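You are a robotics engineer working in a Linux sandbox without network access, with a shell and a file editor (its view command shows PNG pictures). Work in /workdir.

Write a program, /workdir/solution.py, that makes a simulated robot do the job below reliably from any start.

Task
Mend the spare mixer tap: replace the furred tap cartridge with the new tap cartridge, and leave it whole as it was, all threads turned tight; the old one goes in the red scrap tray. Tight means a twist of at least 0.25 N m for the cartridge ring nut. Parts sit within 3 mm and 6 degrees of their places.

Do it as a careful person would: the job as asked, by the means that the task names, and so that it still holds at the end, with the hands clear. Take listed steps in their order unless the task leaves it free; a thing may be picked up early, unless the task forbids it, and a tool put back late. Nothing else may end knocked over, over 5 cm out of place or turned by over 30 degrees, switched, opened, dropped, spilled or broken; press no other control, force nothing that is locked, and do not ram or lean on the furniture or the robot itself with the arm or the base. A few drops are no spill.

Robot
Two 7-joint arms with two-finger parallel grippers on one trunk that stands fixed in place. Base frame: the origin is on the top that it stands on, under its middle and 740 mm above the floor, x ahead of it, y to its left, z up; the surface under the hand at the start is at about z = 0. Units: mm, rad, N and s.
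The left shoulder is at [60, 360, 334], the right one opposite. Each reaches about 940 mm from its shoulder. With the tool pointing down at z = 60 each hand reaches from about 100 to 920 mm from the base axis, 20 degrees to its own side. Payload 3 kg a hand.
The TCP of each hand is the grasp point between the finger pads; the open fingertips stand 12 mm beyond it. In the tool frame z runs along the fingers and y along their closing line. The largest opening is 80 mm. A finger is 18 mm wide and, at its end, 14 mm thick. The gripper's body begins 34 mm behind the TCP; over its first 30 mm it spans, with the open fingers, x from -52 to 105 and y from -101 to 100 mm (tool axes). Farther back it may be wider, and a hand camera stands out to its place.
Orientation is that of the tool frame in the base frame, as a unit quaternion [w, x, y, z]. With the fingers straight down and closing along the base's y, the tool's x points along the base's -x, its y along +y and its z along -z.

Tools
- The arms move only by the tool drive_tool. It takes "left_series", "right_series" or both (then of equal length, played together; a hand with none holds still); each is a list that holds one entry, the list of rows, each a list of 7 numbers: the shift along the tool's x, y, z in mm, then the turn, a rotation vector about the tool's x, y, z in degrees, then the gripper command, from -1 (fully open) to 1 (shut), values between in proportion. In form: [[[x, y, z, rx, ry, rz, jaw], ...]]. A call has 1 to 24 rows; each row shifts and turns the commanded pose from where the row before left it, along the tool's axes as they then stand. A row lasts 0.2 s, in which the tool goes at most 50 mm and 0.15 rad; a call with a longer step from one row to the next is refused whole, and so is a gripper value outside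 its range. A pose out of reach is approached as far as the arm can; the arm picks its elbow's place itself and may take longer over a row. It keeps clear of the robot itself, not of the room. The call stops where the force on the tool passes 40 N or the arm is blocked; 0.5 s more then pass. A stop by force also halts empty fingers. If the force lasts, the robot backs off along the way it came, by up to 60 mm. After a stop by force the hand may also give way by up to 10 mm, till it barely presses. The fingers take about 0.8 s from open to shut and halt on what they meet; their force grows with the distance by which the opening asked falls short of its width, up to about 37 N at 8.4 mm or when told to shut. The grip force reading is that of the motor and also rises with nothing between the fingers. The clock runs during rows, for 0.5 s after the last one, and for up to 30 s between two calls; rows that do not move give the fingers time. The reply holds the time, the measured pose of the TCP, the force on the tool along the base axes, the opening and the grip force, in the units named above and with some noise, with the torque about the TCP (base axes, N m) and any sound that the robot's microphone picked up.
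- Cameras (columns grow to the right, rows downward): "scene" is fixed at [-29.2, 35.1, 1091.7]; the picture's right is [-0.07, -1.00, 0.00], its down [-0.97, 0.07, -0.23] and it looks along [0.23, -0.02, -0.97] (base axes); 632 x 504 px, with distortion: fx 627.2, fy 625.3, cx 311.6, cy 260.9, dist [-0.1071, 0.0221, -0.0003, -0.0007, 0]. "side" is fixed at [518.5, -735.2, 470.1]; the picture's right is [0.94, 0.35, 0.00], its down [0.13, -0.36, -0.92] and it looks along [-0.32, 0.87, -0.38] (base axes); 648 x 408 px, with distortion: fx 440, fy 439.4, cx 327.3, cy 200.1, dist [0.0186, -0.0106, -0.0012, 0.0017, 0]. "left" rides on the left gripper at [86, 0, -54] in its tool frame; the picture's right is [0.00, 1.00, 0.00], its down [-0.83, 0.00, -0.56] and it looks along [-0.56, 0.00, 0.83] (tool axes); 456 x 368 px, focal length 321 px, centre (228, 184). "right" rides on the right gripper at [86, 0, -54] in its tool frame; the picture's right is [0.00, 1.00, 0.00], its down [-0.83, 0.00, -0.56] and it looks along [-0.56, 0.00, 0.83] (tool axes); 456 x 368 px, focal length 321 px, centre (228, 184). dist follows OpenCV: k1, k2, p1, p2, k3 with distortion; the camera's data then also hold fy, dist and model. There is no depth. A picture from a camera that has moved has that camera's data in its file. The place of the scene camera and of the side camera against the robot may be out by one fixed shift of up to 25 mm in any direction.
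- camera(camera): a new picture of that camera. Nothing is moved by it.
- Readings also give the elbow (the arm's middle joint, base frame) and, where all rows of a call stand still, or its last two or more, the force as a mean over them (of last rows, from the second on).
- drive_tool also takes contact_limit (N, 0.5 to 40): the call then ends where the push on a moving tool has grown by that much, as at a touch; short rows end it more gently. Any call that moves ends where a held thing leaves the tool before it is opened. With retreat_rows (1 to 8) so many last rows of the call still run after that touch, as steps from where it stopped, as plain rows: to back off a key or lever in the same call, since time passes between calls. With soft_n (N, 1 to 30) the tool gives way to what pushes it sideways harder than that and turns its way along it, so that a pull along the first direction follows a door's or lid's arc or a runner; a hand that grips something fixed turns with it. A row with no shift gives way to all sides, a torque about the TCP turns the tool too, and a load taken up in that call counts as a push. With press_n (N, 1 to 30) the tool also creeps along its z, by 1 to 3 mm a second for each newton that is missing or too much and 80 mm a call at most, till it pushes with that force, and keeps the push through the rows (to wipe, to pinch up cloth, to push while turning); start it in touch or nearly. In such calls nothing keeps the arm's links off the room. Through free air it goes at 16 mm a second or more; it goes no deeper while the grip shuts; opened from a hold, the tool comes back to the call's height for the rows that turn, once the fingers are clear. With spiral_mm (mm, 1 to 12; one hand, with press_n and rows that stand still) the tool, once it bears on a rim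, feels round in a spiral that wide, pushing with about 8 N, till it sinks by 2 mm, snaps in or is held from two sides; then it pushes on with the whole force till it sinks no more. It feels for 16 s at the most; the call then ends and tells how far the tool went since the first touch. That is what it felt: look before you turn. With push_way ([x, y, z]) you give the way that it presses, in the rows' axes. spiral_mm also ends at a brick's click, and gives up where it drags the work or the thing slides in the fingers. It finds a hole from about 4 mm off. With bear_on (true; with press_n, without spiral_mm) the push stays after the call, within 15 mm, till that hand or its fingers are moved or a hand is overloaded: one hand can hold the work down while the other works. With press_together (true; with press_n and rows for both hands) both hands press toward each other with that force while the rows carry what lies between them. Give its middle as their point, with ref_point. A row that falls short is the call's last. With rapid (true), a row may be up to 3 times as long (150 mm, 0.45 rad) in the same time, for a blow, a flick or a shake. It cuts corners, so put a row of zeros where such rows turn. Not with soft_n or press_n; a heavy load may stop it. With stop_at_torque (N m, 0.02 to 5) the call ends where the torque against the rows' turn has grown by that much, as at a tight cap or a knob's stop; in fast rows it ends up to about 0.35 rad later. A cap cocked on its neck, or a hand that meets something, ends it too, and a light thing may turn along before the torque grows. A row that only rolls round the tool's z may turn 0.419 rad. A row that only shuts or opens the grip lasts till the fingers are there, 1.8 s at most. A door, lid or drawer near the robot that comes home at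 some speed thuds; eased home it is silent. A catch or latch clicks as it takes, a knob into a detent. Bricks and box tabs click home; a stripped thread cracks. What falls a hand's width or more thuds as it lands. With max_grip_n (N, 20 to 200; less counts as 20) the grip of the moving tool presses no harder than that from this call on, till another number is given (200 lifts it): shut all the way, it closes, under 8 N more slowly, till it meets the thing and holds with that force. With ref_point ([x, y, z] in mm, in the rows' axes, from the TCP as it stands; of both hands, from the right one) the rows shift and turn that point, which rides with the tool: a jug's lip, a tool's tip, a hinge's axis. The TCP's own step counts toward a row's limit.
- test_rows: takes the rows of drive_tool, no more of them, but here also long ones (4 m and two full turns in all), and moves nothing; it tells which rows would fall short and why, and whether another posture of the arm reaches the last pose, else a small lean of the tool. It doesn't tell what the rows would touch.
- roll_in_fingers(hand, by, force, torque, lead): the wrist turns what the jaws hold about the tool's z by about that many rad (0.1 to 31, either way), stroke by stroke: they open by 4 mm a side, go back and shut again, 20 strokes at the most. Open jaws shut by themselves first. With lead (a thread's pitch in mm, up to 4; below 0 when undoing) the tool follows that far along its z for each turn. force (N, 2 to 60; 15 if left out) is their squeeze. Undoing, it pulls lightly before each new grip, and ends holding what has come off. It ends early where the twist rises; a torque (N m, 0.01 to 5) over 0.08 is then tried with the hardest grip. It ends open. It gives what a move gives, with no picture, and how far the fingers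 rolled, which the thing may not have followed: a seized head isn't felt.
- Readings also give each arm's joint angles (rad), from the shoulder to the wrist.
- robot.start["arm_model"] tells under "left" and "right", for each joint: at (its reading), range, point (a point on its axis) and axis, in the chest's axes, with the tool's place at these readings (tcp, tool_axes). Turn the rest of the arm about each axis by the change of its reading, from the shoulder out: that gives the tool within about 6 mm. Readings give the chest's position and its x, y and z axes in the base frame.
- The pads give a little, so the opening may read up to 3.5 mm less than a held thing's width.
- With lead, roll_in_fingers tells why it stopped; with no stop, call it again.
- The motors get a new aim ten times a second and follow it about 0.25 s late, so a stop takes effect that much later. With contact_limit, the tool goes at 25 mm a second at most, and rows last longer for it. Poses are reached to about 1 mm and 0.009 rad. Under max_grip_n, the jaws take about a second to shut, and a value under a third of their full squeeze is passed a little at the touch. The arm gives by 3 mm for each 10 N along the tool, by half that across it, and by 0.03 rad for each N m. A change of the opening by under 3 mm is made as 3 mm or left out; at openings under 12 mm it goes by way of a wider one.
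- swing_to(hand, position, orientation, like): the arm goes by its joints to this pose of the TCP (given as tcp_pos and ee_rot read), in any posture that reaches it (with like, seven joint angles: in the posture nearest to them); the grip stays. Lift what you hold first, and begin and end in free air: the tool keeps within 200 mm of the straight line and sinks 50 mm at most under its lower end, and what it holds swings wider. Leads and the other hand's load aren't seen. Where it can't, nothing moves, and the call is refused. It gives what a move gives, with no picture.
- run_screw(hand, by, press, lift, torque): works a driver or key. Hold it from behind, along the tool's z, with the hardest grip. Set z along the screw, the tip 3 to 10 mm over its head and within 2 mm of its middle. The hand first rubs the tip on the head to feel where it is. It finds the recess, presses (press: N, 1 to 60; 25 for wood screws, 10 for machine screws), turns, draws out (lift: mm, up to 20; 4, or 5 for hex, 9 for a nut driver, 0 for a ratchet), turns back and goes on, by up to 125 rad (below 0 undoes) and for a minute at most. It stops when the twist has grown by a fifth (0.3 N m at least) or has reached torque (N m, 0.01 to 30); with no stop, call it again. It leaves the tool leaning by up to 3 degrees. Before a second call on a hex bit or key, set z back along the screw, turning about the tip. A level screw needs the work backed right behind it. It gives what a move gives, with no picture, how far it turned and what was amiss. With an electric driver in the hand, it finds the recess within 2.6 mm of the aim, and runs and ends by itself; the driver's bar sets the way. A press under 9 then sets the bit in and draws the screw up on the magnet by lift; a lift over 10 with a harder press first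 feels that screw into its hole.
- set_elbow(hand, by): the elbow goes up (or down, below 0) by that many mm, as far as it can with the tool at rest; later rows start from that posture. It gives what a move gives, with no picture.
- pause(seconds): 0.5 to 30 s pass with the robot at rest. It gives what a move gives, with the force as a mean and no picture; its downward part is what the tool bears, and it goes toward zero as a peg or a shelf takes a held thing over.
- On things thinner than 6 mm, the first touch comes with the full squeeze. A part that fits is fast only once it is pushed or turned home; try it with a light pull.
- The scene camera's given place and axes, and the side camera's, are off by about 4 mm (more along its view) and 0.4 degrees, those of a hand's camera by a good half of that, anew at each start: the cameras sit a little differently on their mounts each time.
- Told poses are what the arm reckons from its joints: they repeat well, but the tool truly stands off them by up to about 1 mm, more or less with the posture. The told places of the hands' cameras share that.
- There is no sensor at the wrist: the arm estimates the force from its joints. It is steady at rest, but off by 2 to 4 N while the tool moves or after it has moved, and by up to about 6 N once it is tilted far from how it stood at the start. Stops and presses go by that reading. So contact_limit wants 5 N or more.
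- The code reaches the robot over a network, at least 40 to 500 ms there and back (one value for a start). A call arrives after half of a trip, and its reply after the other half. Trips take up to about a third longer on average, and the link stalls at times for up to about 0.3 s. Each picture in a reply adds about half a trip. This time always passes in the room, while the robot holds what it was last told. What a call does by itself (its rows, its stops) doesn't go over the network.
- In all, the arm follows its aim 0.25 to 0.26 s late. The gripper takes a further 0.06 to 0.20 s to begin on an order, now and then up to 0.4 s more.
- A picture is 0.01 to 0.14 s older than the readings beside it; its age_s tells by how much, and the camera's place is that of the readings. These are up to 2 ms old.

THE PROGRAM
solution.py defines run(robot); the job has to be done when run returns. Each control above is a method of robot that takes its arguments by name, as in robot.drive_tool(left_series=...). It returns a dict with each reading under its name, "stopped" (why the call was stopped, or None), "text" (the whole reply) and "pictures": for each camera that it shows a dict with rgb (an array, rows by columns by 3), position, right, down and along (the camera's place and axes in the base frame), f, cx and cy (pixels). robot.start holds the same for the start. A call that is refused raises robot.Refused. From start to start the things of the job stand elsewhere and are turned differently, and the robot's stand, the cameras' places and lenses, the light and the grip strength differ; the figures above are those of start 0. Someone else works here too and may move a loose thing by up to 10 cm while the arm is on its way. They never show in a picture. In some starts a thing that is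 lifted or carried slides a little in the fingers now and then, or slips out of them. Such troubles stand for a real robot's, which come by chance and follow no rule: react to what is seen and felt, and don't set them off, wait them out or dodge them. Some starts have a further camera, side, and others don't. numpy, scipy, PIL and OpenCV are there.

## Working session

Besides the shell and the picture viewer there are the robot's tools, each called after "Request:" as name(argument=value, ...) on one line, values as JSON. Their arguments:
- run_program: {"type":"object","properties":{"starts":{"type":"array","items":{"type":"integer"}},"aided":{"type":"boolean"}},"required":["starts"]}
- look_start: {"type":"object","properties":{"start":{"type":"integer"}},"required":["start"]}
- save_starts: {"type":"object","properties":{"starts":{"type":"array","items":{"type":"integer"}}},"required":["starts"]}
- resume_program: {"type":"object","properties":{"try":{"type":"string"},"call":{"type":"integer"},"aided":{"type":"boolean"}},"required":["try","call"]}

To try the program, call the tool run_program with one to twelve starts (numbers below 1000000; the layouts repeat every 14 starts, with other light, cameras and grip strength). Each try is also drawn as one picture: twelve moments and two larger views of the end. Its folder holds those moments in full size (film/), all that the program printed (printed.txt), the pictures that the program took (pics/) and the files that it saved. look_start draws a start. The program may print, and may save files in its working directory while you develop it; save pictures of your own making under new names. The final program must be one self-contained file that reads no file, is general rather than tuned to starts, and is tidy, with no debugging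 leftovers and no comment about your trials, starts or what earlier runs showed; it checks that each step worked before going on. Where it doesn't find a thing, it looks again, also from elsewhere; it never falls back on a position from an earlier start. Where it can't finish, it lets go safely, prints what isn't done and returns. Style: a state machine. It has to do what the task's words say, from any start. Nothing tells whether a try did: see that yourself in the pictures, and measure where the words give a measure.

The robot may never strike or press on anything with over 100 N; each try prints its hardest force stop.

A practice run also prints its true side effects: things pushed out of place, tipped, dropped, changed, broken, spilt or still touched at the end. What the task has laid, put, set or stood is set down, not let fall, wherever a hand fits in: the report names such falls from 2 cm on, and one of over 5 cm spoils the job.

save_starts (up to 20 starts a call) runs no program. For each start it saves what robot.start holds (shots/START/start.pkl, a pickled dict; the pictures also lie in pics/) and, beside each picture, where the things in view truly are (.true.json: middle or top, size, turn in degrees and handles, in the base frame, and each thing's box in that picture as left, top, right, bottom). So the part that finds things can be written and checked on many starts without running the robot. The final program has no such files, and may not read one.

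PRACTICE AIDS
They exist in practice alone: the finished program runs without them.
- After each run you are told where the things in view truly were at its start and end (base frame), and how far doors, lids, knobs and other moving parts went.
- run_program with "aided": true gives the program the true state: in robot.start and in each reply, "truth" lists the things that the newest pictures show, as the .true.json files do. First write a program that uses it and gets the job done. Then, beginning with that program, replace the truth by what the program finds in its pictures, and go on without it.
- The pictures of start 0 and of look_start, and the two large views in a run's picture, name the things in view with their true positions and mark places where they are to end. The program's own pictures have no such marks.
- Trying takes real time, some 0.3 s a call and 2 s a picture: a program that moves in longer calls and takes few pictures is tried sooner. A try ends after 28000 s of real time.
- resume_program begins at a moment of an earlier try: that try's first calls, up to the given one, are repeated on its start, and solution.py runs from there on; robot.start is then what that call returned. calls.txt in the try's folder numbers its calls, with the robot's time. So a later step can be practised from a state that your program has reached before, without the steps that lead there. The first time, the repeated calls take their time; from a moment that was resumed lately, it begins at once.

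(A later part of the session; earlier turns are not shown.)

```bash
cd /workdir; cat dev/src/c_survey.py dev/src/d_parts.py
```

```text
# ------------------------------------------------------------------------- the table from afar

CELL = 4.0
GRID = np.dstack([*np.meshgrid(np.arange(-100, 900, CELL), np.arange(-850, 850, CELL), indexing="ij"),
                  np.zeros((250, 425))])
PLATE, PLINTH, TRAY = (80, 60), (50, 42), (65, 50)       # half lengths and half widths
TRAY_FLOOR, TRAY_RIM = 4.0, 25.0


def spot_tap(view):
    """The middle of the tap's dark plate with the white plinth on it, or None."""
    points = GRID + 10 * UP
    table = view.from_above(view.table, points)
    grey = view.from_above(~view.table & ~view.red, points)
    light = view.from_above(view.logs.mean(axis=2), points)
    x, y = np.meshgrid(*[np.arange(-32, 33) * CELL] * 2, indexing="ij")
    best = np.zeros(table.shape)
    for angle in range(0, 180, 10):
        cos, sin, _ = level(angle)

        def box(half, margin):
            return (abs(x * cos + y * sin) < half[0] + margin) & (abs(y * cos - x * sin) < half[1] + margin)

        def mean(image, area):
            return cv2.filter2D(image, -1, (area / area.sum()).astype(np.float32))

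        contrast = mean(light, box(PLINTH, -3) & ~box(PLINTH, -14)) - mean(light, box(PLATE, -3) & ~box(PLINTH, 4))
        score = mean(grey, box(PLATE, -3)) ** 3 * mean(table, box(PLATE, 18) & ~box(PLATE, 6))
        best = np.maximum(best, score * np.clip(contrast / 0.3, 0, 1))
    return GRID[np.unravel_index(best.argmax(), best.shape)] if best.max() > 0.3 else None


def spot_tray(view):
    """The tray's middle, the way its long side runs, and whether all of it shows; or None."""
    points = GRID + 0.8 * TRAY_RIM * UP
    table = view.from_above(view.table, points) > 0.5
    found = []
    for cells in blobs(view.from_above(view.red, points) > 0.5):
        outline = GRID[cells[:, 1], cells[:, 0], :2].astype(np.float32)
        middle, size, angle = cv2.minAreaRect(outline)
        patch = np.zeros(table.shape, np.uint8)
        cv2.fillConvexPoly(patch, cv2.convexHull(cells.astype(np.int32)), 1)
        border = cv2.dilate(patch, disc(4)) > cv2.dilate(patch, disc(2))
        misfit = abs(max(size) - 2 * TRAY[0]) + abs(min(size) - 2 * TRAY[1])
        if min(size) > 40 and max(size) < 175 and table[border].mean() > 0.4:
            found.append((misfit, point(middle, 0), angle + 90 * (size[1] > size[0])))
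    if not found:
        return None
    misfit, middle, angle = min(found, key=lambda item: item[0])
    return middle, angle, misfit < 25


def spot_tray_floor(view, near):
    """A place that surely lies well inside the tray, even if only a piece of the tray shows; or None."""
    distance = apart(GRID, near)
    patches = blobs((view.from_above(view.red, GRID + 0.7 * TRAY_RIM * UP) > 0.5) & (distance < 200))
    if not patches:
        return None
    hull = cv2.convexHull(np.vstack([cells for cells in patches if len(cells) > max(map(len, patches)) / 5]))
    depth = CELL * ndimage.distance_transform_edt(cv2.fillConvexPoly(np.zeros(distance.shape, np.uint8), hull, 1))
    best = np.unravel_index((np.minimum(depth, 48) - distance / 8).argmax(), depth.shape)
    return GRID[best] if depth[best] > 36 else None


def spot_blue(view):
    """Where the blue body of the new cartridge shows, or None."""
    points = GRID + 22 * UP
    blue, table = view.from_above(view.blue, points), view.from_above(view.table, points)
    around = cv2.filter2D(table, -1, disc(12) / disc(12).sum())
    amount = cv2.filter2D(blue, -1, disc(6).astype(np.float32)) * CELL ** 2
    off_mast = apart(GRID, np.zeros(2)) > 85
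    score = cv2.GaussianBlur(amount * around * off_mast, (0, 0), 2)
    return GRID[np.unravel_index(score.argmax(), score.shape)] if score.max() > 70 else None


def spot_loose(view, near, span):
    """Places within the span where something small lies on the table, the likeliest first."""
    points = GRID + 15 * UP
    table, other = view.from_above(view.table, points), view.from_above(~view.table, points)
    ring = disc(16) - np.pad(disc(10), 6)
    inner, around, shown = (cv2.filter2D(image, -1, area / area.sum())
                            for image, area in ((other, disc(4)), (table, ring), (table + other, ring)))
    distance = apart(GRID, near)
    score = cv2.GaussianBlur(inner * around / np.maximum(shown, 0.3), (0, 0), 1.2)
    peaks = (score == ndimage.maximum_filter(score, 9)) & (score > 0.25) & (distance < span)
    return GRID[peaks][np.argsort((distance / span / 3 - score)[peaks])]


# ------------------------------------------------------------------------------------ shapes

CHANCE = 0.15           # the share of its edges that a thing may seem to show where it is not
MOUNT_ERROR = np.array([2.0, 2.0, 2.0, 0.2, 0.2, 0.2])


class Lie:
    """How a thing lies: the middle of its foot, and its axes (front, side, own up) as columns."""

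    def __init__(self, foot, axes=np.eye(3)):
        self.foot, self.axes = np.array(foot, float), axes

    @classmethod
    def standing(cls, place, z=0.0, heading=0.0):
        return cls(point(place, z), np.stack([level(heading), level(heading + 90), UP], axis=1))

    @property
    def heading(self):
        return bearing(self.axes[:, 1]) - 90

    @property
    def tilt(self):
        return np.degrees(np.arccos(np.clip(self.axes[2, 2], -1, 1)))

    def at(self, points):
        return self.foot + np.asarray(points, float) @ self.axes.T

    @classmethod
    def of_tool(cls, pose):
        return cls(pose[:3], tool_axes(pose))

    def local(self, points):
        return (points - self.foot) @ self.axes

    def out_of(self, frame):
        """This lie, given within that frame, as it is outside of it."""
        return Lie(frame.at(self.foot), frame.axes @ self.axes)

    def within(self, frame):
        return Lie(frame.local(self.foot), frame.axes.T @ self.axes)

    def nudged(self, change):
        """Turned about the origin by the last three numbers, and shifted by the first three."""
        return self.out_of(Lie(change[:3], Rotation.from_rotvec(change[3:], degrees=True).as_matrix()))


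class Solid:
    """A profile of (radius, height) corners, swept round an upright axis or round a rectangle."""

    SPACING = 3.0

    def __init__(self, profile, half=(0.0, 0.0), ahead=0.0, slope=0.0):
        self.half, self.ahead, self.slope, self.base = np.array(half, float), ahead, slope, 0.0
        profile = np.array(profile, float)
        self.mask = np.zeros((600, 200), np.uint8)
        cv2.fillPoly(self.mask, [np.rint(4 * profile).astype(np.int32)], 1)
        self.mask = cv2.erode(self.mask, disc(2))

        arc = max(int(profile[:, 0].max() / 2.2), 5)
        track = []              # place, outward direction, turn and straight length of each piece of the sweep
        for quarter, corner in enumerate([(1, 1), (-1, 1), (-1, -1), (1, -1)]):
            corner, side = point(self.half * corner, 0), 2 * half[quarter % 2]
            track += [(corner, 90 * (quarter + (n + 0.5) / arc), 90 / arc, 0) for n in range(arc)]
            pieces = int(np.ceil(side / (1.5 * self.SPACING)))
            track += [(corner + side * (n + 0.5) / pieces * level(90 * quarter + 180), 90 * quarter + 90, 0,
                       side / pieces) for n in range(pieces)]
        runs = np.diff(profile, axis=0)
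        normals = unit(runs[:, ::-1] * [1, -1])
        edges = []              # place, run, the normals on either side, and whether it is a crease
        for place, angle, turn, straight in track:
            def swept(flat, aside=0.0):
                return flat[0] * level(angle + aside) + flat[1] * UP

            for corner, before, after in zip(profile[1:], normals, normals[1:]):
                run = (straight + corner[0] * np.radians(turn)) * level(angle + 90)
                edges.append((place + swept(corner), run, swept(before), swept(after), before @ after < 0.75))
            for corner, run, normal in zip(profile, runs, normals) if turn else ():
                pieces = int(np.ceil(np.linalg.norm(run) / self.SPACING)) * (normal[0] > 0.2)
                edges += [(place + swept(corner + run * (n + 0.5) / pieces), swept(run) / pieces,
                           swept(normal, -turn / 2), swept(normal, turn / 2), False) for n in range(pieces)]
        self.places, self.runs, self.before, self.after, self.crease = map(np.array, zip(*edges))
        for vectors in (self.places, self.runs):
            vectors[:, 2] += slope * vectors[:, 0]
        self.places[:, 0] += ahead

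    def lifted(self, height):
        solid = copy(self)
        solid.places, solid.base = self.places + height * UP, height
        return solid

    def holds(self, points):
        x, y, z = points[..., 0] - self.ahead, points[..., 1], points[..., 2] - self.base
        radius = np.hypot(np.maximum(abs(x) - self.half[0], 0), np.maximum(abs(y) - self.half[1], 0))
        cells = np.rint(4 * np.array([z - self.slope * x, radius])).astype(int)
        return self.mask[np.clip(cells[0], 0, 599), np.clip(cells[1], 0, 199)] & (cells[0] > 1)


class Outline:
    """The edges that a thing made of these solids shows in a view, when it lies so."""

    def __init__(self, solids, lie, view):
        eye, places, runs = lie.local(view.origin), [], []
        for solid in solids:
            before, after = ((normals * (eye - solid.places)).sum(axis=1) > 0 for normals in (solid.before, solid.after))
            shown = (before != after) | (solid.crease & before)
            places.append(solid.places[shown])
            runs.append(solid.runs[shown])
        places, runs = np.vstack(places), np.vstack(runs)
        rays = places + np.geomspace(1, 140, 32)[:, None, None] * unit(eye - places)
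        pixels = view.project(lie.at(places))
        shown = ~np.any([solid.holds(rays) for solid in solids], axis=(0, 1))
        shown &= ((pixels > 2) & (pixels < np.array(view.rgb.shape[1::-1]) - 3)).all(axis=1)
        run = (view.project(lie.at(places + runs)) - pixels)[shown] @ [1, 1j] + 1e-9
        spots = pixels[shown] @ [1, 1j]
        gaps = (spots[:, None] - spots) * abs(run) / run
        crowd = ((abs(gaps.real) <= abs(run) / 2) & (abs(gaps.imag) < 2)).sum(axis=1)
        self.view, self.places = view, places[shown]
        self.lengths, self.across = abs(run) / crowd, -np.conj(run) / run

    def found(self, points, blurred=False):
        """How well the picture shows each piece of edge, if the pieces are at these points."""
        pixels = self.view.project(points)
        edges = ndimage.map_coordinates(self.view.edges[blurred], [pixels[..., 1], pixels[..., 0]], order=1)
        return (edges * self.across).real

    def match(self, points, blurred=False):
        return self.found(points, blurred) @ self.lengths

    def share(self, lie):
        """The share of the edges that the picture shows, among those of the direction that does worst."""
        weights = self.lengths * (1 + (self.across * np.exp(0.25j * np.pi * np.arange(8))[:, None]).real) ** 2
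        return (weights @ self.found(lie.at(self.places)) / (weights.sum(axis=1) + 20)).min()


class Fit(NamedTuple):
    """A lie, the pixels of edge that speak for it, and the share of its edges in the view that shows it worst."""
    lie: Lie
    gain: float
    share: float


def best_of(fits):
    return max(fits, key=lambda found: found.gain * max(found.share, 0.01))


def polish(values, outlines_at, cost):
    """Minimise a cost on the blurred edges and then on the fine ones, with the outlines renewed in between."""
    for blurred in (True, False, False):
        outlines = outlines_at(values)
        values = optimize.minimize(cost, values, (outlines, blurred), method="L-BFGS-B",
                                   options={"eps": 0.02, "maxiter": 25}).x
    return values, outlines


def fit(solids, lie, views, leeway, frame=None):
    """Bring the lie into line with the pictures, within the leeway for its shift and turn along the frame's axes."""
    frame, leeway = frame or Lie(lie.at(solids[0].places.mean(axis=0))), np.array(leeway, float)
    start, free = lie.within(frame), leeway > 0

    def moved(values):
        change = np.zeros(6)
        change[free] = values
        return start.nudged(change).out_of(frame)

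    def cost(values, outlines, blurred):
        lie = moved(values)
        return 3 * ((values / leeway[free]) ** 2).sum() - sum(o.match(lie.at(o.places), blurred) for o in outlines)

    values, outlines = polish(np.zeros(free.sum()), lambda x: [Outline(solids, moved(x), view) for view in views], cost)
    gain = -cost(values, outlines, False) - CHANCE * sum(outline.lengths.sum() for outline in outlines)
    return Fit(moved(values), gain, min(outline.share(moved(values)) for outline in outlines))


def search(solids, lies, view, span, leeway):
    """Try each of these lies at level shifts within the span; fit the likeliest, and return the best fit."""
    steps = np.linspace(-span, span, int(span / 1.25) + 1)
    shifts = np.array([(x, y, 0) for x, y in product(steps, steps)])
    likely = []
    for lie in lies:
        outline = Outline(solids, lie, view)
        gains = outline.match(lie.at(outline.places) + shifts[:, None], True) - CHANCE / 2 * outline.lengths.sum()
        likely.append((gains.max(), Lie(lie.foot + shifts[gains.argmax()], lie.axes)))
    likely.sort(key=lambda item: -item[0])
    return best_of(fit(solids, lie, [view], leeway) for _, lie in likely[:6])


def calibrate(solids, lie, views):
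    """From views all round a standing thing, find both where it stands and the error of the camera's mount."""
    def placed(values):
        for view in views:
            view.correct(values[3:])
        return Lie.standing(lie.foot[:2] + values[:2], 0.0, lie.heading + values[2])

    def cost(values, outlines, blurred):
        lie = placed(values)
        return 10 * ((values[3:] / MOUNT_ERROR) ** 2).sum() - sum(o.match(lie.at(o.places), blurred) for o in outlines)

    values, _ = polish(np.zeros(9), lambda x: [Outline(solids, placed(x), view) for view in views], cost)
    return placed(values), values[3:]


# ------------------------------------------------------------------------------------- parts

class Part:
    """A round part. Its heights count from its foot."""

    def __init__(self, name, solids, seat, grips, balls, falls):
        self.name, self.solids = name, solids
        self.seat = seat                            # the height of its foot when it is home in the tap
        self.grips = grips                          # heights at which the TCP may hold it, with its width there
        self.grip, self.width = grips[0]
        self.balls = np.array(balls, float)         # x, y, z, radius: they enclose it
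        self.falls = falls                          # how else it may rest: roll, dip, headings worth trying
        self.middle = self.balls[0, :3]
        self.skin = np.vstack([solid.places for solid in solids])

    def lowest(self, lie):
        return lie.at(self.skin)[:, 2].min()

    def rests(self, place, z):
        """The ways in which it may rest at a place, on a level surface at height z."""
        for roll, dip, headings in [(0, 0, 48 if len(self.solids) > 1 else 1)] + self.falls:
            for heading in np.arange(headings) * 360 / headings:
                lie = Lie((0, 0, 0), Rotation.from_euler("xyz", [roll, dip, heading], degrees=True).as_matrix())
                yield Lie(point(place - lie.at(self.middle), z - self.lowest(lie)), lie.axes)


TAP = [Solid([(0, 18), (26.8, 18), (23.2, 22), (23.2, 78.2), (20.5, 78.2), (20.5, 94.5), (19, 94.5), (19, 61), (0, 61)]),
       Solid([(0, 0), (1, 0), (1, 6.5), (0, 6.5)], half=(77.9, 57.7)),
       Solid([(0, 6.5), (11.9, 6.5), (11.9, 13), (10.7, 16.1), (8.1, 17.9), (0, 18)], half=(37.4, 33))]
CARTRIDGE = [(17.4, 34.3), (16.6, 35.1), (12, 35.1), (12, 47.8), (10.8, 49), (4.7, 49), (4.7, 66), (3.6, 67.5), (0, 68)]
LEVER = Part("lever",
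             [Solid([(0, 0), (20.7, 0), (20.3, 23), (19.4, 24.2), (12, 26.8), (0, 27.5)]),
              Solid([(0, 22.5), (9.2, 22.5), (10.7, 24), (10.7, 25.3), (9.2, 26.8), (0, 26.8)],
                    half=(28.4, 0), ahead=49.1, slope=0.12)],
             seat=113.5, grips=[(14.3, 42.0), (4.0, 42.0)], falls=[(180, -3, 48), (90, 7, 48), (-90, 7, 48)],
             balls=[(0, 0, 14, 24), (38, 0, 24, 13), (58, 0, 26, 13), (78, 0, 28, 13)])
NUT = Part("ring nut",
           [Solid([(21.5, 13.5), (21.5, 0), (24.7, 0), (24.9, 11), (23.6, 16), (20.5, 20.5), (17, 24), (12.5, 24.5),
                   (12.5, 13.5), (21.5, 13.5), (21.5, 13)])],
           seat=84.0, grips=[(13.3, 50.0), (8.0, 50.0)], falls=[(180, 0, 1), (90, 0, 24)], balls=[(0, 0, 12, 27)])
OLD = Part("old cartridge", [Solid([(0, 0), (16.5, 0), (17.4, 1.1)] + CARTRIDGE)],
           seat=61.0, grips=[(50.3, 24.0), (52.8, 24.0), (20.0, 35.0)], falls=[(90, 0, 36)],
           balls=[(0, 0, 18, 23), (0, 0, 54, 20)])
NEW = Part("new cartridge", [Solid([(0, 0), (16.5, 0), (17.3, 1.1), (17.3, 8.7), (17.4, 8.7)] + CARTRIDGE)],
           seat=OLD.seat, grips=OLD.grips, falls=OLD.falls, balls=OLD.balls)
MOUTH, STEM_TOP = 95.0, 129.0
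THREAD_PITCH, THREAD_TURN = 1.5, 1080.0


def assembly(parts):
    """The tap with these parts in their places."""
    return TAP + [solid.lifted(part.seat) for part in parts for solid in part.solids]
```

```bash
cd /workdir; cat dev/src/e_motion.py
```

```text
# ------------------------------------------------------------------------------------ motion

LAYERS = np.linspace(0, 275, 16)        # whatever is large and has not been seen past counts as this high
STIFFNESS = 2.3                 # N for each mm that the hand is held back along its fingers
FINGERTIP = 12.3                # beyond the TCP
MAST = [((0, 0, 0), (0, 0, 60), 45), ((-60, 0, 92), (50, 0, 92), 33), ((-10, 0, 100), (-190, 0, 1000), 24)]
HAND = np.array([(x, y, z, 27) for x in (-24, 8) for y in (-76, -38, 0, 38, 76) for z in (-60, -85)]
                + [(86, 0, -54, 22), (55, 0, -72, 16), (-52, 0, -34, 0), (105, 0, -34, 0)]
                + [(0, 0, z, 54) for z in (-130, -175, -220)], float)      # balls: x, y, z, radius
FINGERS = np.array(list(product((-9.5, 0, 9.5), (-22, -12, -1.5, 1.5, 12, 22), np.arange(13, -35, -4.0))))  # from the pads
CAMERA, CAMERA_AIM = np.array([86.0, 0.0, -54.0]), np.array([-0.62, 0.0, 0.78])
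NO_LOAD = np.zeros((0, 4))
FOREARM = np.array([(0, 0, 56), (0, 78, 54), (75, 80, 45), (145, 50, 48), (215, 0, 58)], float)   # back, inward, radius


def fingertip_drop(pitch):
    """How far the fingers' lowest corner is under the TCP."""
    return FINGERTIP * np.cos(np.radians(pitch)) + 9 * abs(np.sin(np.radians(pitch)))


def block(place, height, radius, heading=0.0, half=(0.0, 0.0)):
    """An upright box with rounded corners; with no half length and half width, a cylinder."""
    return point(place, 0), level(heading + np.array([0.0, 90.0])), np.array(half, float), radius, height


class Room:
    """What the hands must keep clear of."""

    def __init__(self):
        self.to_wall = np.zeros(GRID.shape[:2])
        self.to_clutter = np.zeros((len(LAYERS), *GRID.shape[:2]))
        self.things = {}        # name: blocks
        self.arms = []

    def columns(self):
        return MAST + [(point(arm.shoulder, 0), point(arm.shoulder, z), radius)
                       for arm in self.arms for z, radius in ((70, 82), (334, 60))]

    def map(self, overhead, close, small):
        """Map the large things and the walls. Space is free where a view shows the table through it."""
        def shows_table(view, z=0.0):
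            return ndimage.binary_erosion(view.from_above(view.table, GRID + z * UP) > 0.5, iterations=1 + int(z / 100))

        def around(place, radius):
            return apart(GRID, place) < radius

        seen = np.any([shows_table(view) for view in overhead], axis=0)
        hidden = [(overhead[0].on_level(overhead[0].project(point(arm.shoulder, z)), 0), 110 + z / 6)
                  for arm in self.arms for z in range(0, 420, 30)]
        free = np.any([seen, GRID[..., 0] < 0] + [around(*patch) for patch in small + hidden], axis=0)
        solid = cv2.morphologyEx((~free).astype(np.uint8), cv2.MORPH_CLOSE, disc(3))
        large = cv2.dilate(cv2.morphologyEx(solid, cv2.MORPH_OPEN, disc(90 / CELL)), disc(44 / CELL)) & solid
        empty = [np.any([large == 0] + [shows_table(view, z) for view in overhead + close], axis=0) for z in LAYERS]
        self.to_clutter = ndimage.distance_transform_edt(empty, sampling=(LAYERS[1], CELL, CELL))

        for view in close:
            seen |= shows_table(view) & around(view.origin, 1.3 * view.origin[2])
        inside = cv2.morphologyEx(seen.astype(np.uint8), cv2.MORPH_OPEN, disc(6)).astype(bool)
        for arm in self.arms:
            inside |= around(arm.shoulder, 170) | around(arm.home, 140)
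        hull = cv2.convexHull(np.argwhere(inside)[:, ::-1].astype(np.int32))
        self.to_wall = ndimage.distance_transform_edt(cv2.fillConvexPoly(np.zeros_like(solid), hull, 1)) * CELL - 20

    def clearance(self, centres, radii, mover=None, ignore=()):
        """How far each of these balls is from the nearest obstacle, the table apart."""
        z = centres[..., 2]
        cells = np.array([z / LAYERS[1], *np.moveaxis((centres - GRID[0, 0])[..., :2] / CELL, -1, 0)])
        gap = np.hypot(ndimage.map_coordinates(self.to_clutter, cells, order=1, mode="nearest"),
                       np.maximum(z - LAYERS[-1], 0))
        gap = np.minimum(gap, ndimage.map_coordinates(self.to_wall, cells[1:], order=1, mode="nearest"))
        for name, blocks in self.things.items():
            for middle, axes, half, radius, height in () if name in ignore else blocks:
                aside = np.linalg.norm(np.maximum(abs((centres - middle) @ axes.T) - half, 0), axis=-1)
                gap = np.minimum(gap, np.hypot(np.maximum(aside - radius, 0), np.maximum(z - height, 0)))
        limbs = [limb for arm in self.arms if arm is not mover and "arms" not in ignore for limb in arm.limbs()]
        for a, b, radius in self.columns() + limbs:
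            gap = np.minimum(gap, distance_to_segment(centres, np.array(a, float), np.array(b, float)) - radius)
        return gap - radii


class Arm:
    """One arm: its reach, its way round obstacles, and the calls that move it."""

    UPPER, FORE, WRIST_BACK, WRIST_ASIDE = 326.6, 392.8, 207.0, 88.0
    SPAN = (196.0, 702.0)       # least and greatest distance from the shoulder to the wrist
    ROOMY, TIGHT = 16.0, 3.0    # the clearance wanted on the way, and the least at a grasp

    def __init__(self, robot, side, room):
        self.robot, self.side, self.room = robot, side, room
        self.reply = robot.start
        self.shoulder = np.array([60.0, 360.0 if side == "left" else -360.0, 334.0])
        self.twist_middle = 45.0 if side == "right" else -45.0
        self.pose = np.zeros(5)                     # the commanded pose
        self.pose = self.home = self.measured()
        self.way_back = None                        # where its sweep out of the way began
        self.opening = 80.0                         # the commanded opening
        self.load = NO_LOAD                         # balls round the held part, in the tool's axes
        self.mount = np.zeros(6)                    # the error of the hand camera's told place
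        room.arms.append(self)

    # Readings.

    def read(self, name):
        return np.array(self.reply[f"{self.side}_{name}"], float)

    def tool(self):
        return Lie(self.read("tcp_pos"), Rotation.from_quat(np.roll(self.read("ee_rot"), -1)).as_matrix())

    def measured(self):
        pose = pose_of(self.read("tcp_pos"), self.tool().axes)
        pose[3] = self.pose[3] + wrap(pose[3] - self.pose[3])
        return pose

    def force(self):
        return self.read("mean force" if f"{self.side}_mean force" in self.reply else "wrist_force")

    def look(self):
        return View(self.robot.camera(camera=self.side)["pictures"][self.side]).correct(self.mount)

    # The arm's shape, reckoned for the posture with the elbow up.

    def polar(self, pose):
        """Bearing and distance from the shoulder, height, twist of the wrist, and pitch."""
        away = pose[..., :3] - self.shoulder
        twist = wrap(pose[..., 3] - bearing(away) - self.twist_middle) + self.twist_middle
        return np.stack([bearing(away), np.hypot(away[..., 0], away[..., 1]), pose[..., 2], twist, pose[..., 4]], -1)

    def unpolar(self, polar):
        place = self.shoulder + level(polar[..., 0]) * polar[..., 1:2]
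        return np.stack([place[..., 0], place[..., 1], polar[..., 2], polar[..., 0] + polar[..., 3], polar[..., 4]], -1)

    def joints(self, poses):
        """The elbow, the wrist, and the margin of reach at these poses."""
        fingers = tool_axes(poses)[..., 2]
        flange = poses[..., :3] - self.WRIST_BACK * fingers
        outward = level(bearing(flange - self.shoulder))
        aside = unit(outward - fingers * (outward * fingers).sum(axis=-1, keepdims=True))
        wrist = flange - self.WRIST_ASIDE * aside
        span = np.linalg.norm(wrist - self.shoulder, axis=-1, keepdims=True)
        toward = (wrist - self.shoulder) / span
        along = (self.UPPER ** 2 - self.FORE ** 2 + span ** 2) / (2 * span)
        upward = unit(UP - toward * toward[..., 2:])
        elbow = self.shoulder + along * toward + np.sqrt(np.maximum(self.UPPER ** 2 - along ** 2, 0)) * upward
        polar = self.polar(poses)
        forearm = unit(wrist - elbow)
        bend = np.degrees(np.arctan2((forearm * aside).sum(axis=-1), (forearm * fingers).sum(axis=-1))) + 12
        margins = [span[..., 0] - self.SPAN[0], self.SPAN[1] - span[..., 0], bend + 20,
                   150 - abs(polar[..., 3] - self.twist_middle), 156 - abs(polar[..., 0])]
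        return elbow, wrist, np.min(margins, axis=0)

    def posture(self, pose):
        """The joint angles of the posture with the elbow up, near enough to choose it by."""
        elbow, wrist, _ = self.joints(pose)
        turn = bearing(wrist - self.shoulder)
        upper, fore, fingers = (np.degrees(np.arctan2(limb @ level(turn), limb[2])) for limb in
                                (elbow - self.shoulder, wrist - elbow, tool_axes(pose)[:, 2]))
        upper, fore, mirror = upper - 14.6, fore % 360 + 12.1, np.sign(self.twist_middle)
        twist = self.polar(pose)[3] + wrap(self.polar(pose)[0] - turn)
        return np.radians([mirror * turn, upper, 0, fore - upper, 0, wrap(fingers - fore), -mirror * twist])

    def limbs(self):
        elbow, wrist, _ = self.joints(self.pose)
        across, axes = level(self.polar(self.pose)[0] + 90), tool_axes(self.pose)
        palm = self.pose[:3] - 60 * axes[:, 2]
        return [(self.shoulder - 70 * across, self.shoulder + 70 * across, 60), (self.shoulder, elbow, 62),
                (elbow, wrist, 70), (wrist, palm, 70), (palm - 70 * axes[:, 1], palm + 70 * axes[:, 1], 60)]

    def clearance(self, poses, ignore=(), opening=None):
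        """The clearance of the hand, its load and the forearm at each pose; below 0 if out of reach."""
        half = (self.opening if opening is None else opening) / 2
        fingers = [(0, sign * (half + out), z, radius) for sign in (-1, 1)
                   for out, z, radius in ((8, 2, 11), (11, -12, 13), (14, -26, 15))]
        balls = np.vstack([HAND, fingers, self.load])
        elbow, wrist, reach = self.joints(poses)
        centres = poses[..., None, :3] + balls[:, :3] @ np.swapaxes(tool_axes(poses), -1, -2)
        inward = level(bearing(wrist - self.shoulder) + 2 * self.twist_middle)
        forearm = wrist[..., None, :] + FOREARM[:, :2] @ np.stack([unit(elbow - wrist), inward], axis=-2)
        gaps = self.room.clearance(np.concatenate([centres, forearm], axis=-2), np.r_[balls[:, 3], FOREARM[:, 2]],
                                   self, ignore)
        over_table = (centres[..., :len(HAND), 2] - HAND[:, 3]).min(axis=-1)
        return np.where(reach < 0, reach - 100, np.minimum(gaps.min(axis=-1), over_table))

    # Planning.

    def cost(self, poses, back, ignore=(), opening=None):
        """What speaks against each pose, come to from so far back: little room, a folded arm, a twisted wrist."""
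        way = np.stack([backed_off(poses, distance) for distance in np.linspace(0, back, 3 if back else 1)])
        room = self.clearance(way, ignore, opening).min(axis=0)
        span = np.linalg.norm(self.joints(poses)[1] - self.shoulder, axis=-1)
        strain = np.maximum(abs(span - 455) - 225, 0) + abs(self.polar(poses)[..., 3]) / 20
        return np.where(room > self.TIGHT, strain - np.minimum(room, 40) / 2 - np.minimum(room, 15) + 35, np.inf)

    def routes(self, goal, start=None, ignore=()):
        """Free ways to the goal, the lowest first; each is a list of legs, each an array of poses."""
        start = self.pose if start is None else start
        a, b = self.polar(start), self.polar(goal)
        ends = self.clearance(np.array([start, goal]), ignore)
        wanted = min(self.ROOMY, ends.min() - 1)
        share = np.linspace(0, 1, 21)[:, None]
        turns = (share, np.clip(2.5 * share, 0, 1), np.clip(2.5 * share - 1.5, 0, 1))
        heights = [None] + [max(a[2], b[2]) + rise for rise in (0, 25, 55, 90, 140, 200, 270, 340)]
        for height, bulge, turn in product(heights, (0, 60, -60, 140, -140), turns):
            across = a + (b - a) * np.hstack([share] * 3 + [turn] * 2)
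            across[:, 1] += bulge * np.sin(np.pi * share[:, 0])
            if height is not None:
                across[:, 2] = height
            legs = [np.linspace(a, across[0], 9), across, np.linspace(across[-1], b, 9)]
            legs = [self.unpolar(leg) for leg in legs if np.ptp(leg, axis=0).max() > 0.01]
            if not legs or self.clearance(np.vstack(legs), ignore).min() >= wanted:
                yield legs

    def rows(self, poses):
        poses = np.vstack([self.pose, poses])
        axes = tool_axes(poses)
        shifts = np.einsum("nij,ni->nj", axes[:-1], np.diff(poses[:, :3], axis=0))
        turns = Rotation.from_matrix(np.swapaxes(axes[:-1], 1, 2) @ axes[1:]).as_rotvec(degrees=True)
        return np.c_[shifts, turns, np.full(len(shifts), 1 - self.opening / 40)].tolist()

    def can_follow(self, poses):
        reply = self.robot.test_rows(**{f"{self.side}_series": [self.rows(np.array(poses))]})
        return not reply.get(f"{self.side} hand would fall short")

    # Moving.

    def drive(self, poses, **options):
        """Play these poses, one a row. Tells whether the call was stopped by a touch or a twist."""
        for first in range(0, len(poses), 24):
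            batch = np.array(poses[first:first + 24])
            self.reply = self.robot.drive_tool(**{f"{self.side}_series": [self.rows(batch)]}, **options)
            stopped, short = self.reply["stopped"], "as far as the arm can" in self.reply["text"]
            self.pose = batch[-1]
            if stopped or short:
                self.pose = raised(self.measured(), -self.force()[2] / STIFFNESS)
            if len(self.load) and self.read("opening") < 5:
                raise Trouble("the fingers are empty")
            if short or (stopped and (not options or "left the tool" in stopped)):
                raise Trouble(f"the {self.side} arm was stopped: {stopped or 'out of reach'}")
            if stopped:
                return True
        return False

    def steps(self, leg, step):
        """The leg cut into rows."""
        leg = np.vstack([self.pose, leg])
        leg[:, 3] = np.unwrap(leg[:, 3], period=360)
        change = np.diff(leg, axis=0)
        cost = np.maximum(np.linalg.norm(change[:, :3], axis=1) / step, np.hypot(change[:, 3], change[:, 4]) / 8)
        clock = np.r_[0, np.cumsum(cost + 1e-6)]
        ticks = np.linspace(0, clock[-1], int(np.ceil(clock[-1])) + 1)[1:]
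        return np.stack([np.interp(ticks, clock, column) for column in leg.T], axis=1)

    def move(self, pose, step=20.0, rest=0, **options):
        """Go straight to the pose, and rest there for so many rows."""
        return self.drive([*self.steps([pose], step)] + [pose] * rest, **options)

    def travel(self, goal, then=(), ignore=()):
        """Go round the obstacles to the goal, if the arm can do that and then go on as told."""
        for _, legs in zip(range(5), self.routes(goal, ignore=ignore)):
            corners = [pose for leg in legs for pose in (leg[2::2] if len(leg) > 9 else leg[-1:])]
            if self.can_follow(corners + list(then) or [goal]):
                for leg in legs:
                    self.drive(self.steps(leg, 25.0 if len(self.load) else 40.0))
                return True
        return False

    def reach(self, poses, costs, back, onward=0.0):
        """Go and wait so far behind the best of these poses that the arm can go on to; return that pose."""
        for index in np.argsort(costs)[:20]:
            if np.isfinite(costs[index]) and self.travel(backed_off(poses[index], back), [raised(poses[index], onward)]):
                self.raise_elbow()
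                self.settle()
                return poses[index]
        return None

    def settle(self, tolerance=1.1):
        """In free air: if the reckoned pose has drifted from the measured one, go to it anew."""
        goal = self.pose
        for _ in range(2):
            error = self.measured() - goal
            if np.linalg.norm(error[:3]) > tolerance or abs(wrap(error[3:])).max() > 0.9:
                self.pose = self.measured()
                self.move(goal, rest=1)

    def jaws(self, opening, rest=3):
        self.opening = opening
        self.drive([self.pose] * rest)
        return float(self.read("opening"))

    def press(self, force, depth):
        """Push straight down with up to this force, but no more than so deep. Tells whether something snapped in."""
        floor, snapped = self.measured()[2] - depth, False
        for _ in range(10):
            missing = force - self.force()[2]
            if missing < 2 or snapped or self.measured()[2] < floor:
                break
            self.move(raised(self.pose, -min(0.7 * missing + 1, 9) / STIFFNESS), step=2, rest=3)
            snapped = "snap" in self.reply["text"]
        self.move(raised(self.pose, max(self.force()[2] - 2, 0) / STIFFNESS), step=4, rest=1)
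        return snapped

    def roll(self, **options):
        """Let the wrist screw on what the fingers hold. Tells whether the twist rose to the torque asked."""
        wrist = self.read("joint angles")[6]
        self.reply = self.robot.roll_in_fingers(hand=self.side, **options)
        self.pose = self.pose - [0, 0, 0, np.sign(self.twist_middle) * np.degrees(self.read("joint angles")[6] - wrist), 0]
        self.pose, self.opening = self.measured(), float(self.read("opening"))
        return "torque asked" in (self.reply["stopped"] or "")

    def untwist(self):
        """In free air: get back into the usual posture, if the wrist has been wound out of it."""
        if abs(self.read("joint angles") - self.posture(self.pose)).max() > 0.8:
            self.swing(self.pose)

    def raise_elbow(self):
        rise = self.joints(self.pose)[0][2] - self.read("elbow")[2]
        if rise > 6:
            self.reply = self.robot.set_elbow(hand=self.side, by=float(rise + 10))

    def swing(self, pose):
        """Go to a pose in free air by the joints, into the posture with the elbow up."""
        turn = np.roll(Rotation.from_matrix(tool_axes(pose)).as_quat(), 1)
        try:
            self.reply = self.robot.swing_to(hand=self.side, position=pose[:3].tolist(), orientation=turn.tolist(),
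                                             like=self.posture(pose).tolist())
        except self.robot.Refused:
            return
        self.pose = pose
        if self.reply["stopped"]:
            raise Stuck(f"the {self.side} arm has met something: {self.reply['stopped']}")

    def aloft(self, turn):
        """The high pose in which the arm points this way; behind the robot it stretches its elbow away."""
        distance = np.interp(np.abs(turn), (70, 110), (420, 490))
        return self.unpolar(np.stack(np.broadcast_arrays(turn, distance, 430.0, 0.0, 0.0), axis=-1))

    def sweep(self, turn):
        """Sweep round the shoulder till the arm points this way: slowly and by feel, as it may be unseen."""
        start = self.polar(self.pose)
        for end in np.linspace(start[0], turn, int(abs(turn - start[0]) // 50) + 2)[1:]:
            touched = self.drive(self.steps(self.aloft(np.linspace(self.polar(self.pose)[0], end, 9))[1:], 40.0),
                                 contact_limit=14)
            if touched:
                self.move(self.aloft(self.polar(self.pose)[0] - 8 * np.sign(turn - start[0])))
            self.swing(self.pose)
            if touched:
                return
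```

```bash
cd /workdir; sed -n 1,400p dev/src/f_job.py
```

```text
# --------------------------------------------------------------------------------------- job

HOVER = 65.0            # a grasp is looked at from this far back
HAND_HEIGHT = 105.0     # the least height of an empty hand on its way
CARRY_HEIGHT = 40.0     # how high a part is lifted off the table
TIGHT_TWIST = 0.5       # N m, twice what the ring nut needs
SEEN = 0.22             # the share of its edges from which on a thing counts as seen
FLAT = (5, 5, 0, 0, 0, 5)       # leeways for a fit: on a level surface, and any way at all
FREE = (5, 5, 5, 9, 9, 9)
PITCHES = (0, -12, -25, -35, 12, 22, 28)                            # of the grasps worth trying
LEVER_TURNS = np.array([0, 12, -12, 24, -24, 180, 168, 192, 156, 204.0])     # of the hand against the handle


class State(Enum):
    SURVEY = auto()         # map the table from above
    MEASURE_TAP = auto()    # find the tap exactly with the hand's camera
    DECIDE = auto()         # choose the next step from where the parts are
    FETCH = auto()          # take a part up from the table, or pull it off the tap
    UNSCREW = auto()        # undo the ring nut and lift it off
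    PARK = auto()           # stand the held part on the table
    SCRAP = auto()          # set the old cartridge down in the tray
    MOUNT = auto()          # put the held part on the tap
    TIGHTEN = auto()        # screw the ring nut tight
    SEARCH = auto()         # look for a part that is not where it was
    RECOVER = auto()        # get clear after a step has gone wrong
    INSPECT = auto()        # look the finished job over and withdraw
    GIVE_UP = auto()        # let go safely and say what is not done
    DONE = auto()


class Job:
    """The state machine. Each state does one step, checks it, and returns the next state."""

    STEPS, TROUBLES = 160, 14       # it gives up after so many of either

    def __init__(self, robot):
        self.robot, self.room = robot, Room()
        self.arms = [Arm(robot, side, self.room) for side in ("left", "right")]
        self.worker = self.arm = None       # the arm that works on the tap, and the one that is in use
        self.tap = self.tray = None
        self.overheads, self.close_views = [], []
        self.scene_shift = np.zeros(3)      # the error of the scene camera's told place
        self.measured = False
        self.lies = {}                      # the parts that are not in the hand, as last seen
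        self.lost = {}                      # the parts to be searched for, with the places where they last were
        self.part = None                    # the part that the present step is about
        self.hold = None                    # how it lies in the tool's axes, while it is held
        self.screwed = THREAD_TURN          # how far the ring nut is turned on
        self.scrapped, self.fitted = False, []
        self.tried_tray = set()             # the arms that cannot reach the tray

    def run(self):
        state, troubles = State.SURVEY, 0
        for step in count():
            if state is State.DONE:
                return
            try:
                if state is not State.GIVE_UP and (step > self.STEPS or troubles > self.TROUBLES):
                    raise Stuck("too much has gone wrong")
                state = getattr(self, state.name.lower())()
            except (Trouble, self.robot.Refused) as trouble:
                print(f"{state.name.lower()}: {trouble}")
                state, troubles = State.RECOVER, troubles + 1
            except Stuck as reason:
                print(f"Giving up: {reason}.")
                state = State.GIVE_UP

    # The states.

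    def survey(self):
        pictures = self.robot.start["pictures"]
        self.overheads = [View(pictures["scene"])]
        self.close_views = [View(pictures[arm.side]) for arm in self.arms]
        self.spot_layout()
        for arm in self.arms[::-1]:
            self.put_away(arm)
        self.overheads.insert(0, self.overhead())
        self.spot_layout()
        arm = self.bring_out(self.arms[0]) if self.tap is None or self.tray is None else self.arms[0]
        self.arm, rest = arm, arm.pose
        for twist in (0, 1.6 * arm.twist_middle):
            if arm.travel(rest + [0, 0, 0, twist, 0]):
                self.close_views.append(arm.look())
        self.spot_layout()
        if self.tap is None or self.tray is None:
            raise Stuck("the tap or the scrap tray is nowhere to be seen")
        self.worker = self.arms[0]
        return State.MEASURE_TAP

    def measure_tap(self):
        arm, rough, whole = self.bring_out(self.worker), self.tap.foot, assembly([LEVER, NUT, OLD])
        poses = self.poses_over(rough, 235.0)
        costs, views = arm.cost(poses, 0), []
        while not views:
            pose = arm.reach(poses, costs, 0)
            if pose is None:
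                raise Stuck("the tap cannot be made out from close by")
            costs[abs(wrap(poses[:, 3] - pose[3])) < 25] = np.inf
            view = arm.look()
            found = search(whole, [Lie.standing(rough, 0, turn) for turn in range(0, 360, 6)], view, 36, FLAT)
            found = fit(whole, found.lie, [view], (5, 5, 3, 0, 0, 5))
            views = [view] * int(found.share > 0.3)
        self.place_tap(found.lie)
        for z, side in ((225, 0), (225, 1), (175, 1), (175, 0.5), (175, 0)):
            low, high = self.yaw_window(z, 140, 80.0)
            if arm.travel(pose_at(self.tap.foot, z, low + side * (high - low))):
                arm.raise_elbow()
                views.append(arm.look())
        tap, arm.mount = calibrate(whole, self.tap, views)
        self.place_tap(tap)

        self.scene_shift = tap.foot - rough
        for view in self.overheads:
            view.origin = view.told_origin + self.scene_shift
        self.overheads.append(self.overhead())
        self.close_views += views
        self.measured = True
        self.spot_layout()
        if NEW not in self.lies:
            self.lost[NEW] = tap.foot
        return State.DECIDE

    def decide(self):
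        due = next((part for part in (NEW, NUT, LEVER) if part not in self.fitted), None)
        in_the_way = [part for part in (LEVER, NUT, OLD, NEW) if part not in self.fitted and self.on_tap(part)]
        if self.hold:
            if self.part is OLD:
                return State.SCRAP
            return State.MOUNT if self.part is due and self.scrapped and not in_the_way else State.PARK
        if self.lost:
            self.part = next(iter(self.lost))
            return State.SEARCH
        if due is NUT and in_the_way == [NUT] and self.on_thread():
            return State.TIGHTEN
        self.part = in_the_way[0] if in_the_way else due if self.scrapped else OLD
        if self.part is None:
            return State.INSPECT
        return State.UNSCREW if self.part is NUT and self.on_thread() else State.FETCH

    def fetch(self):
        part, lie = self.part, self.lies[self.part]
        from_tap, ignore = self.on_tap(part), self.around(part)
        poses, widths, costs = self.grasps(part, lie)
        opening = min(widths[costs.argmin()] + (26 if from_tap else 34), 80)
        back = max(HOVER, HAND_HEIGHT - lie.at(part.middle)[2])
        for arm in self.arms:
            total = costs + arm.cost(poses, back, ignore + ["arms"] * (arm is not self.arm), opening)
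            if np.isfinite(total).any():
                self.bring_out(arm).jaws(opening)
                pose = arm.reach(poses, total, back)
                if pose is not None:
                    break
        else:
            raise Stuck(f"neither hand can get at the {part.name}")
        width, grasp = widths[(poses == pose).all(axis=1)][0], Lie.of_tool(pose).within(lie)

        for distance in (28, 0):
            if not self.see_again(part):
                arm.move(backed_off(pose, back))
                return self.lose(part, lie.at(part.middle))
            tool = grasp.out_of(self.lies[part])
            if apart(tool.foot, pose) > 9 and distance:
                return State.DECIDE
            self.approach(backed_off(pose_of(tool.foot, tool.axes), distance))
        self.close_on(width)
        self.take_up(self.lies[part])
        self.lift(from_tap)
        return State.DECIDE

    def unscrew(self):
        low, high = self.yaw_window(NUT.seat + NUT.grip, 120, NUT.width + 16)
        arm = self.grip_nut(low)
        while True:
            self.screwed -= high - low
            self.stroke(high)
            if self.screwed < 240:
                z = arm.measured()[2]
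                arm.move(raised(arm.pose, 4.5), rest=3)
                if arm.measured()[2] > z + 3 and arm.force()[2] > -5:
                    break
            if self.screwed < -THREAD_TURN:
                raise Stuck("the ring nut does not come loose")
            self.grip_nut(low, again=True)
        self.screwed = 0.0
        self.take_up(Lie.standing(self.tap.foot, arm.measured()[2] - NUT.grip))
        self.lift(True)
        return State.DECIDE

    def park(self):
        arm, part = self.arm, self.part
        poses, costs = self.free_spots()
        pose = arm.reach(raised(poses, CARRY_HEIGHT), costs, 0, onward=-CARRY_HEIGHT)
        if pose is None:
            raise Stuck(f"there is no room for the {part.name}")
        lie = self.set_down(0.0)
        if lie.tilt > 8:
            return self.lose(part, lie.at(part.middle))
        self.note(part, Lie.standing(lie.foot, 0, lie.heading))
        return State.DECIDE

    def scrap(self):
        arm, height = self.arm, TRAY_RIM + 18
        for _ in range(4):
            poses, costs = self.tray_poses()
            if arm.reach(raised(poses, height - TRAY_FLOOR), costs, 0, onward=TRAY_FLOOR - height) is None:
                if arm.side in self.tried_tray:
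                    raise Stuck("the scrap tray is out of reach")
                self.tried_tray.add(arm.side)
                return State.PARK
            floor = spot_tray_floor(arm.look(), self.tray.foot)
            if floor is not None and apart(floor, self.held().at(OLD.middle)) < 25:
                break
            self.find_tray(floor)
        else:
            raise Trouble("the scrap tray is not under the hand")
        arm.move(arm.pose + np.r_[(floor - self.held().at(OLD.middle))[:2] / 2, 0, 0, 0])
        lie = self.set_down(TRAY_FLOOR)
        self.note(OLD, lie)
        self.scrapped = self.shows_in_tray(arm.look())
        return State.DECIDE if self.scrapped else self.lose(OLD, lie.foot)

    def mount(self):
        arm, part = self.arm, self.part
        entry = MOUTH if part is NEW else STEM_TOP
        home = part.seat + (THREAD_PITCH * THREAD_TURN / 360 if part is NUT else 0)
        if arm is not self.worker or abs(self.upright_pitch()) > (27 if part is NEW else 12):
            return State.PARK
        if part is LEVER:
            yaws = [self.tap.heading + arm.measured()[3] - self.held().heading]
        elif part is NUT:
            yaws = self.yaw_window(NUT.seat + NUT.grip, 120, NUT.width + 16)[1] - np.arange(0, 30, 5.0)
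        else:
            yaws = np.arange(0, 360, 15.0)
        poses = np.array([self.pose_for(self.tap.foot, home, yaw) for yaw in yaws])
        costs = arm.cost(poses, 0, self.around(part)) + np.arange(len(yaws)) * (part is NUT) * 5
        pose = arm.reach(raised(poses, entry + 20 - home), costs, 0, onward=home - entry - 20)
        if pose is None:
            return State.PARK

        for ahead, aside in ((0, 0), (0, 0), (1.6, 0), (-1.6, 0), (0, 1.6), (0, -1.6)):
            view = arm.look()
            self.see_held(view)
            aim = self.see_tap(view).foot + ahead * level(pose[3]) + aside * level(pose[3] + 90)
            arm.move(self.pose_for(aim, entry + 5, pose[3]), rest=2)
            arm.settle(0.5)
            arm.move(self.pose_for(aim, home - 1, pose[3]), step=3, rest=2, contact_limit=9)
            if self.held().foot[2] < home + 3.5:
                break
            arm.move(raised(arm.pose, entry + 20 - self.held().foot[2]), step=8, rest=1)
        else:
            print(f"The {part.name} does not go on; taking it anew.")
            return State.PARK

        snapped = arm.press({NEW: 26, NUT: 7, LEVER: 33}[part], 5)
        self.note(part, Lie.standing(self.tap.foot, home, self.tap.heading))
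        self.release()
        if part is LEVER and not snapped:
            self.press_lever()
        if not self.check_seat(part, home):
            return self.lose(part, self.tap.foot)
        if part is not NUT:
            self.fitted.append(part)
        return State.DECIDE

    def tighten(self):
        low, high = self.yaw_window(NUT.seat + NUT.grip, 120, NUT.width + 16)
        arm = self.grip_nut(high)
        while self.screwed < THREAD_TURN - 90:
            turn = min(high - low, THREAD_TURN - 70 - self.screwed)
            self.screwed += turn
            if self.stroke(high - turn, stop_at_torque=0.6):
                self.screwed = THREAD_TURN
            self.grip_nut(high, again=True)
        for _ in range(8):
            tight = arm.roll(by=6.0, force=60, torque=TIGHT_TWIST, lead=THREAD_PITCH)
            if tight:
                break
        self.screwed = THREAD_TURN
        self.note(NUT, Lie.standing(self.tap.foot, NUT.seat))
        self.release()
        arm.untwist()
        if not tight or not self.check_seat(NUT, NUT.seat):
            raise Trouble("the ring nut is not tight on its seat")
        self.fitted.append(NUT)
        return State.DECIDE

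    def search(self):
        part = self.part
        self.room.things["unseen"] = [block(self.tap.foot, 170, 45)]
        for place in self.places_to_search(self.lost[part]):
            view = self.look_at(place, 265)
            for guess in self.guesses(part, view, place) if view else ():
                lie = self.confirm(part, guess, view)
                if lie:
                    del self.lost[part], self.room.things["unseen"]
                    self.note(part, lie)
                    return State.DECIDE
        raise Stuck(f"the {part.name} is nowhere to be found")

    def recover(self):
        arm = self.arm
        if arm is None or not self.measured:
            raise Stuck("the tap could not be measured")
        opening = float(arm.read("opening"))
        if self.hold and opening < 5:
            self.lose(self.part, self.held().at(self.part.middle))
        if not self.hold:
            arm.jaws(np.clip(opening + 16, 40, 80))
        arm.move(raised(arm.pose, 25 if self.hold else 60), step=8, rest=1)
        if self.hold:
            self.see_held(arm.look())
        return State.DECIDE

    def inspect(self):
        for arm in self.arms:
            self.put_away(arm)
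        if not self.shows_in_tray(self.overhead()):
            view = self.look_at(self.tray.foot, 265)
            if view and not self.shows_in_tray(view):
                self.scrapped = False
                return self.lose(OLD, self.tray.foot)
            self.put_away(self.arm)
        print("The tap has its new cartridge, and the old one is in the scrap tray.")
        return State.DONE

    def give_up(self):
        undone = [f"the {part.name} is not fitted" for part in (NEW, NUT, LEVER) if part not in self.fitted]
        print("Not done:", "; ".join(["the old cartridge is not in the tray"] * (not self.scrapped) + undone))
        for step in (self.park, self.lower_and_let_go, lambda: self.put_away(self.arm)):
            with suppress(Trouble, Stuck, self.robot.Refused):
                if self.arm and (self.hold or step != self.park):
                    step()
        return State.DONE

    # What is where.

    def note(self, part, lie):
        self.lies[part] = lie
        self.room.things[part.name] = [block(centre, centre[2] + 0.7 * radius, radius) for centre, radius in
                                       zip(lie.at(part.balls[:, :3]), part.balls[:, 3])]

    def forget(self, part):
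        self.lies.pop(part, None)
        self.room.things.pop(part.name, None)

    def lose(self, part, place):
        print(f"Looking for the {part.name}.")
        self.forget(part)
        self.lost[part], self.hold, self.arm.load = place, None, NO_LOAD
        return State.DECIDE

    def take_up(self, lie):
        """From now on the part, which lies so, rides with the hand."""
        self.forget(self.part)
        self.hold = lie.within(self.arm.tool())
        self.arm.load = np.c_[self.hold.at(self.part.balls[:, :3]), self.part.balls[:, 3]]

    def held(self):
        return self.hold.out_of(self.arm.tool())

    def on_tap(self, part):
        middle = self.lies[part].at(part.middle) if part in self.lies else None
        return middle is not None and apart(middle, self.tap.foot) < 35 and middle[2] > 65

    def on_thread(self):
        return self.on_tap(NUT) and self.lies[NUT].foot[2] < NUT.seat + 7.5

    def around(self, part):
        """The things that the hand may come close to when it handles this part."""
        if part in self.lies and not self.on_tap(part):
            return [part.name]
        return ["tap", part.name] + [other.name for other in self.lies if self.on_tap(other)]

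    def place_tap(self, lie):
        tap = self.tap = Lie.standing(lie.foot, 0, lie.heading)
        self.room.things["tap"] = [block(tap.foot, MOUTH, 26), block(tap.foot, 7, 0, tap.heading, PLATE),
                                   block(tap.foot, 18, 0, tap.heading, PLINTH),
                                   block(tap.at((55, 0, 0)), 75, 15, tap.heading, (50, 0))]
        for part in (LEVER, NUT, OLD):
            self.note(part, Lie.standing(tap.foot, part.seat, tap.heading))

    def place_tray(self, place, heading):
        self.tray = Lie.standing(place, 0, heading)
        self.room.things["tray"] = [block(place, TRAY_RIM, 12, heading, np.array(TRAY) - 10)]

    # Seeing.

    def overhead(self):
        view = View(self.robot.camera(camera="scene")["pictures"]["scene"])
        view.origin = view.told_origin + self.scene_shift
        return view

    def spot_layout(self):
        """Take from the pictures so far where the things roughly are, and map the room round them."""
        def first(spot):
            return next((found for found in map(spot, self.overheads + self.close_views) if found is not None), None)

        tap, tray, blue = None if self.measured else first(spot_tap), first(spot_tray), first(spot_blue)
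        if tap is not None:
            self.tap = Lie.standing(tap)
```

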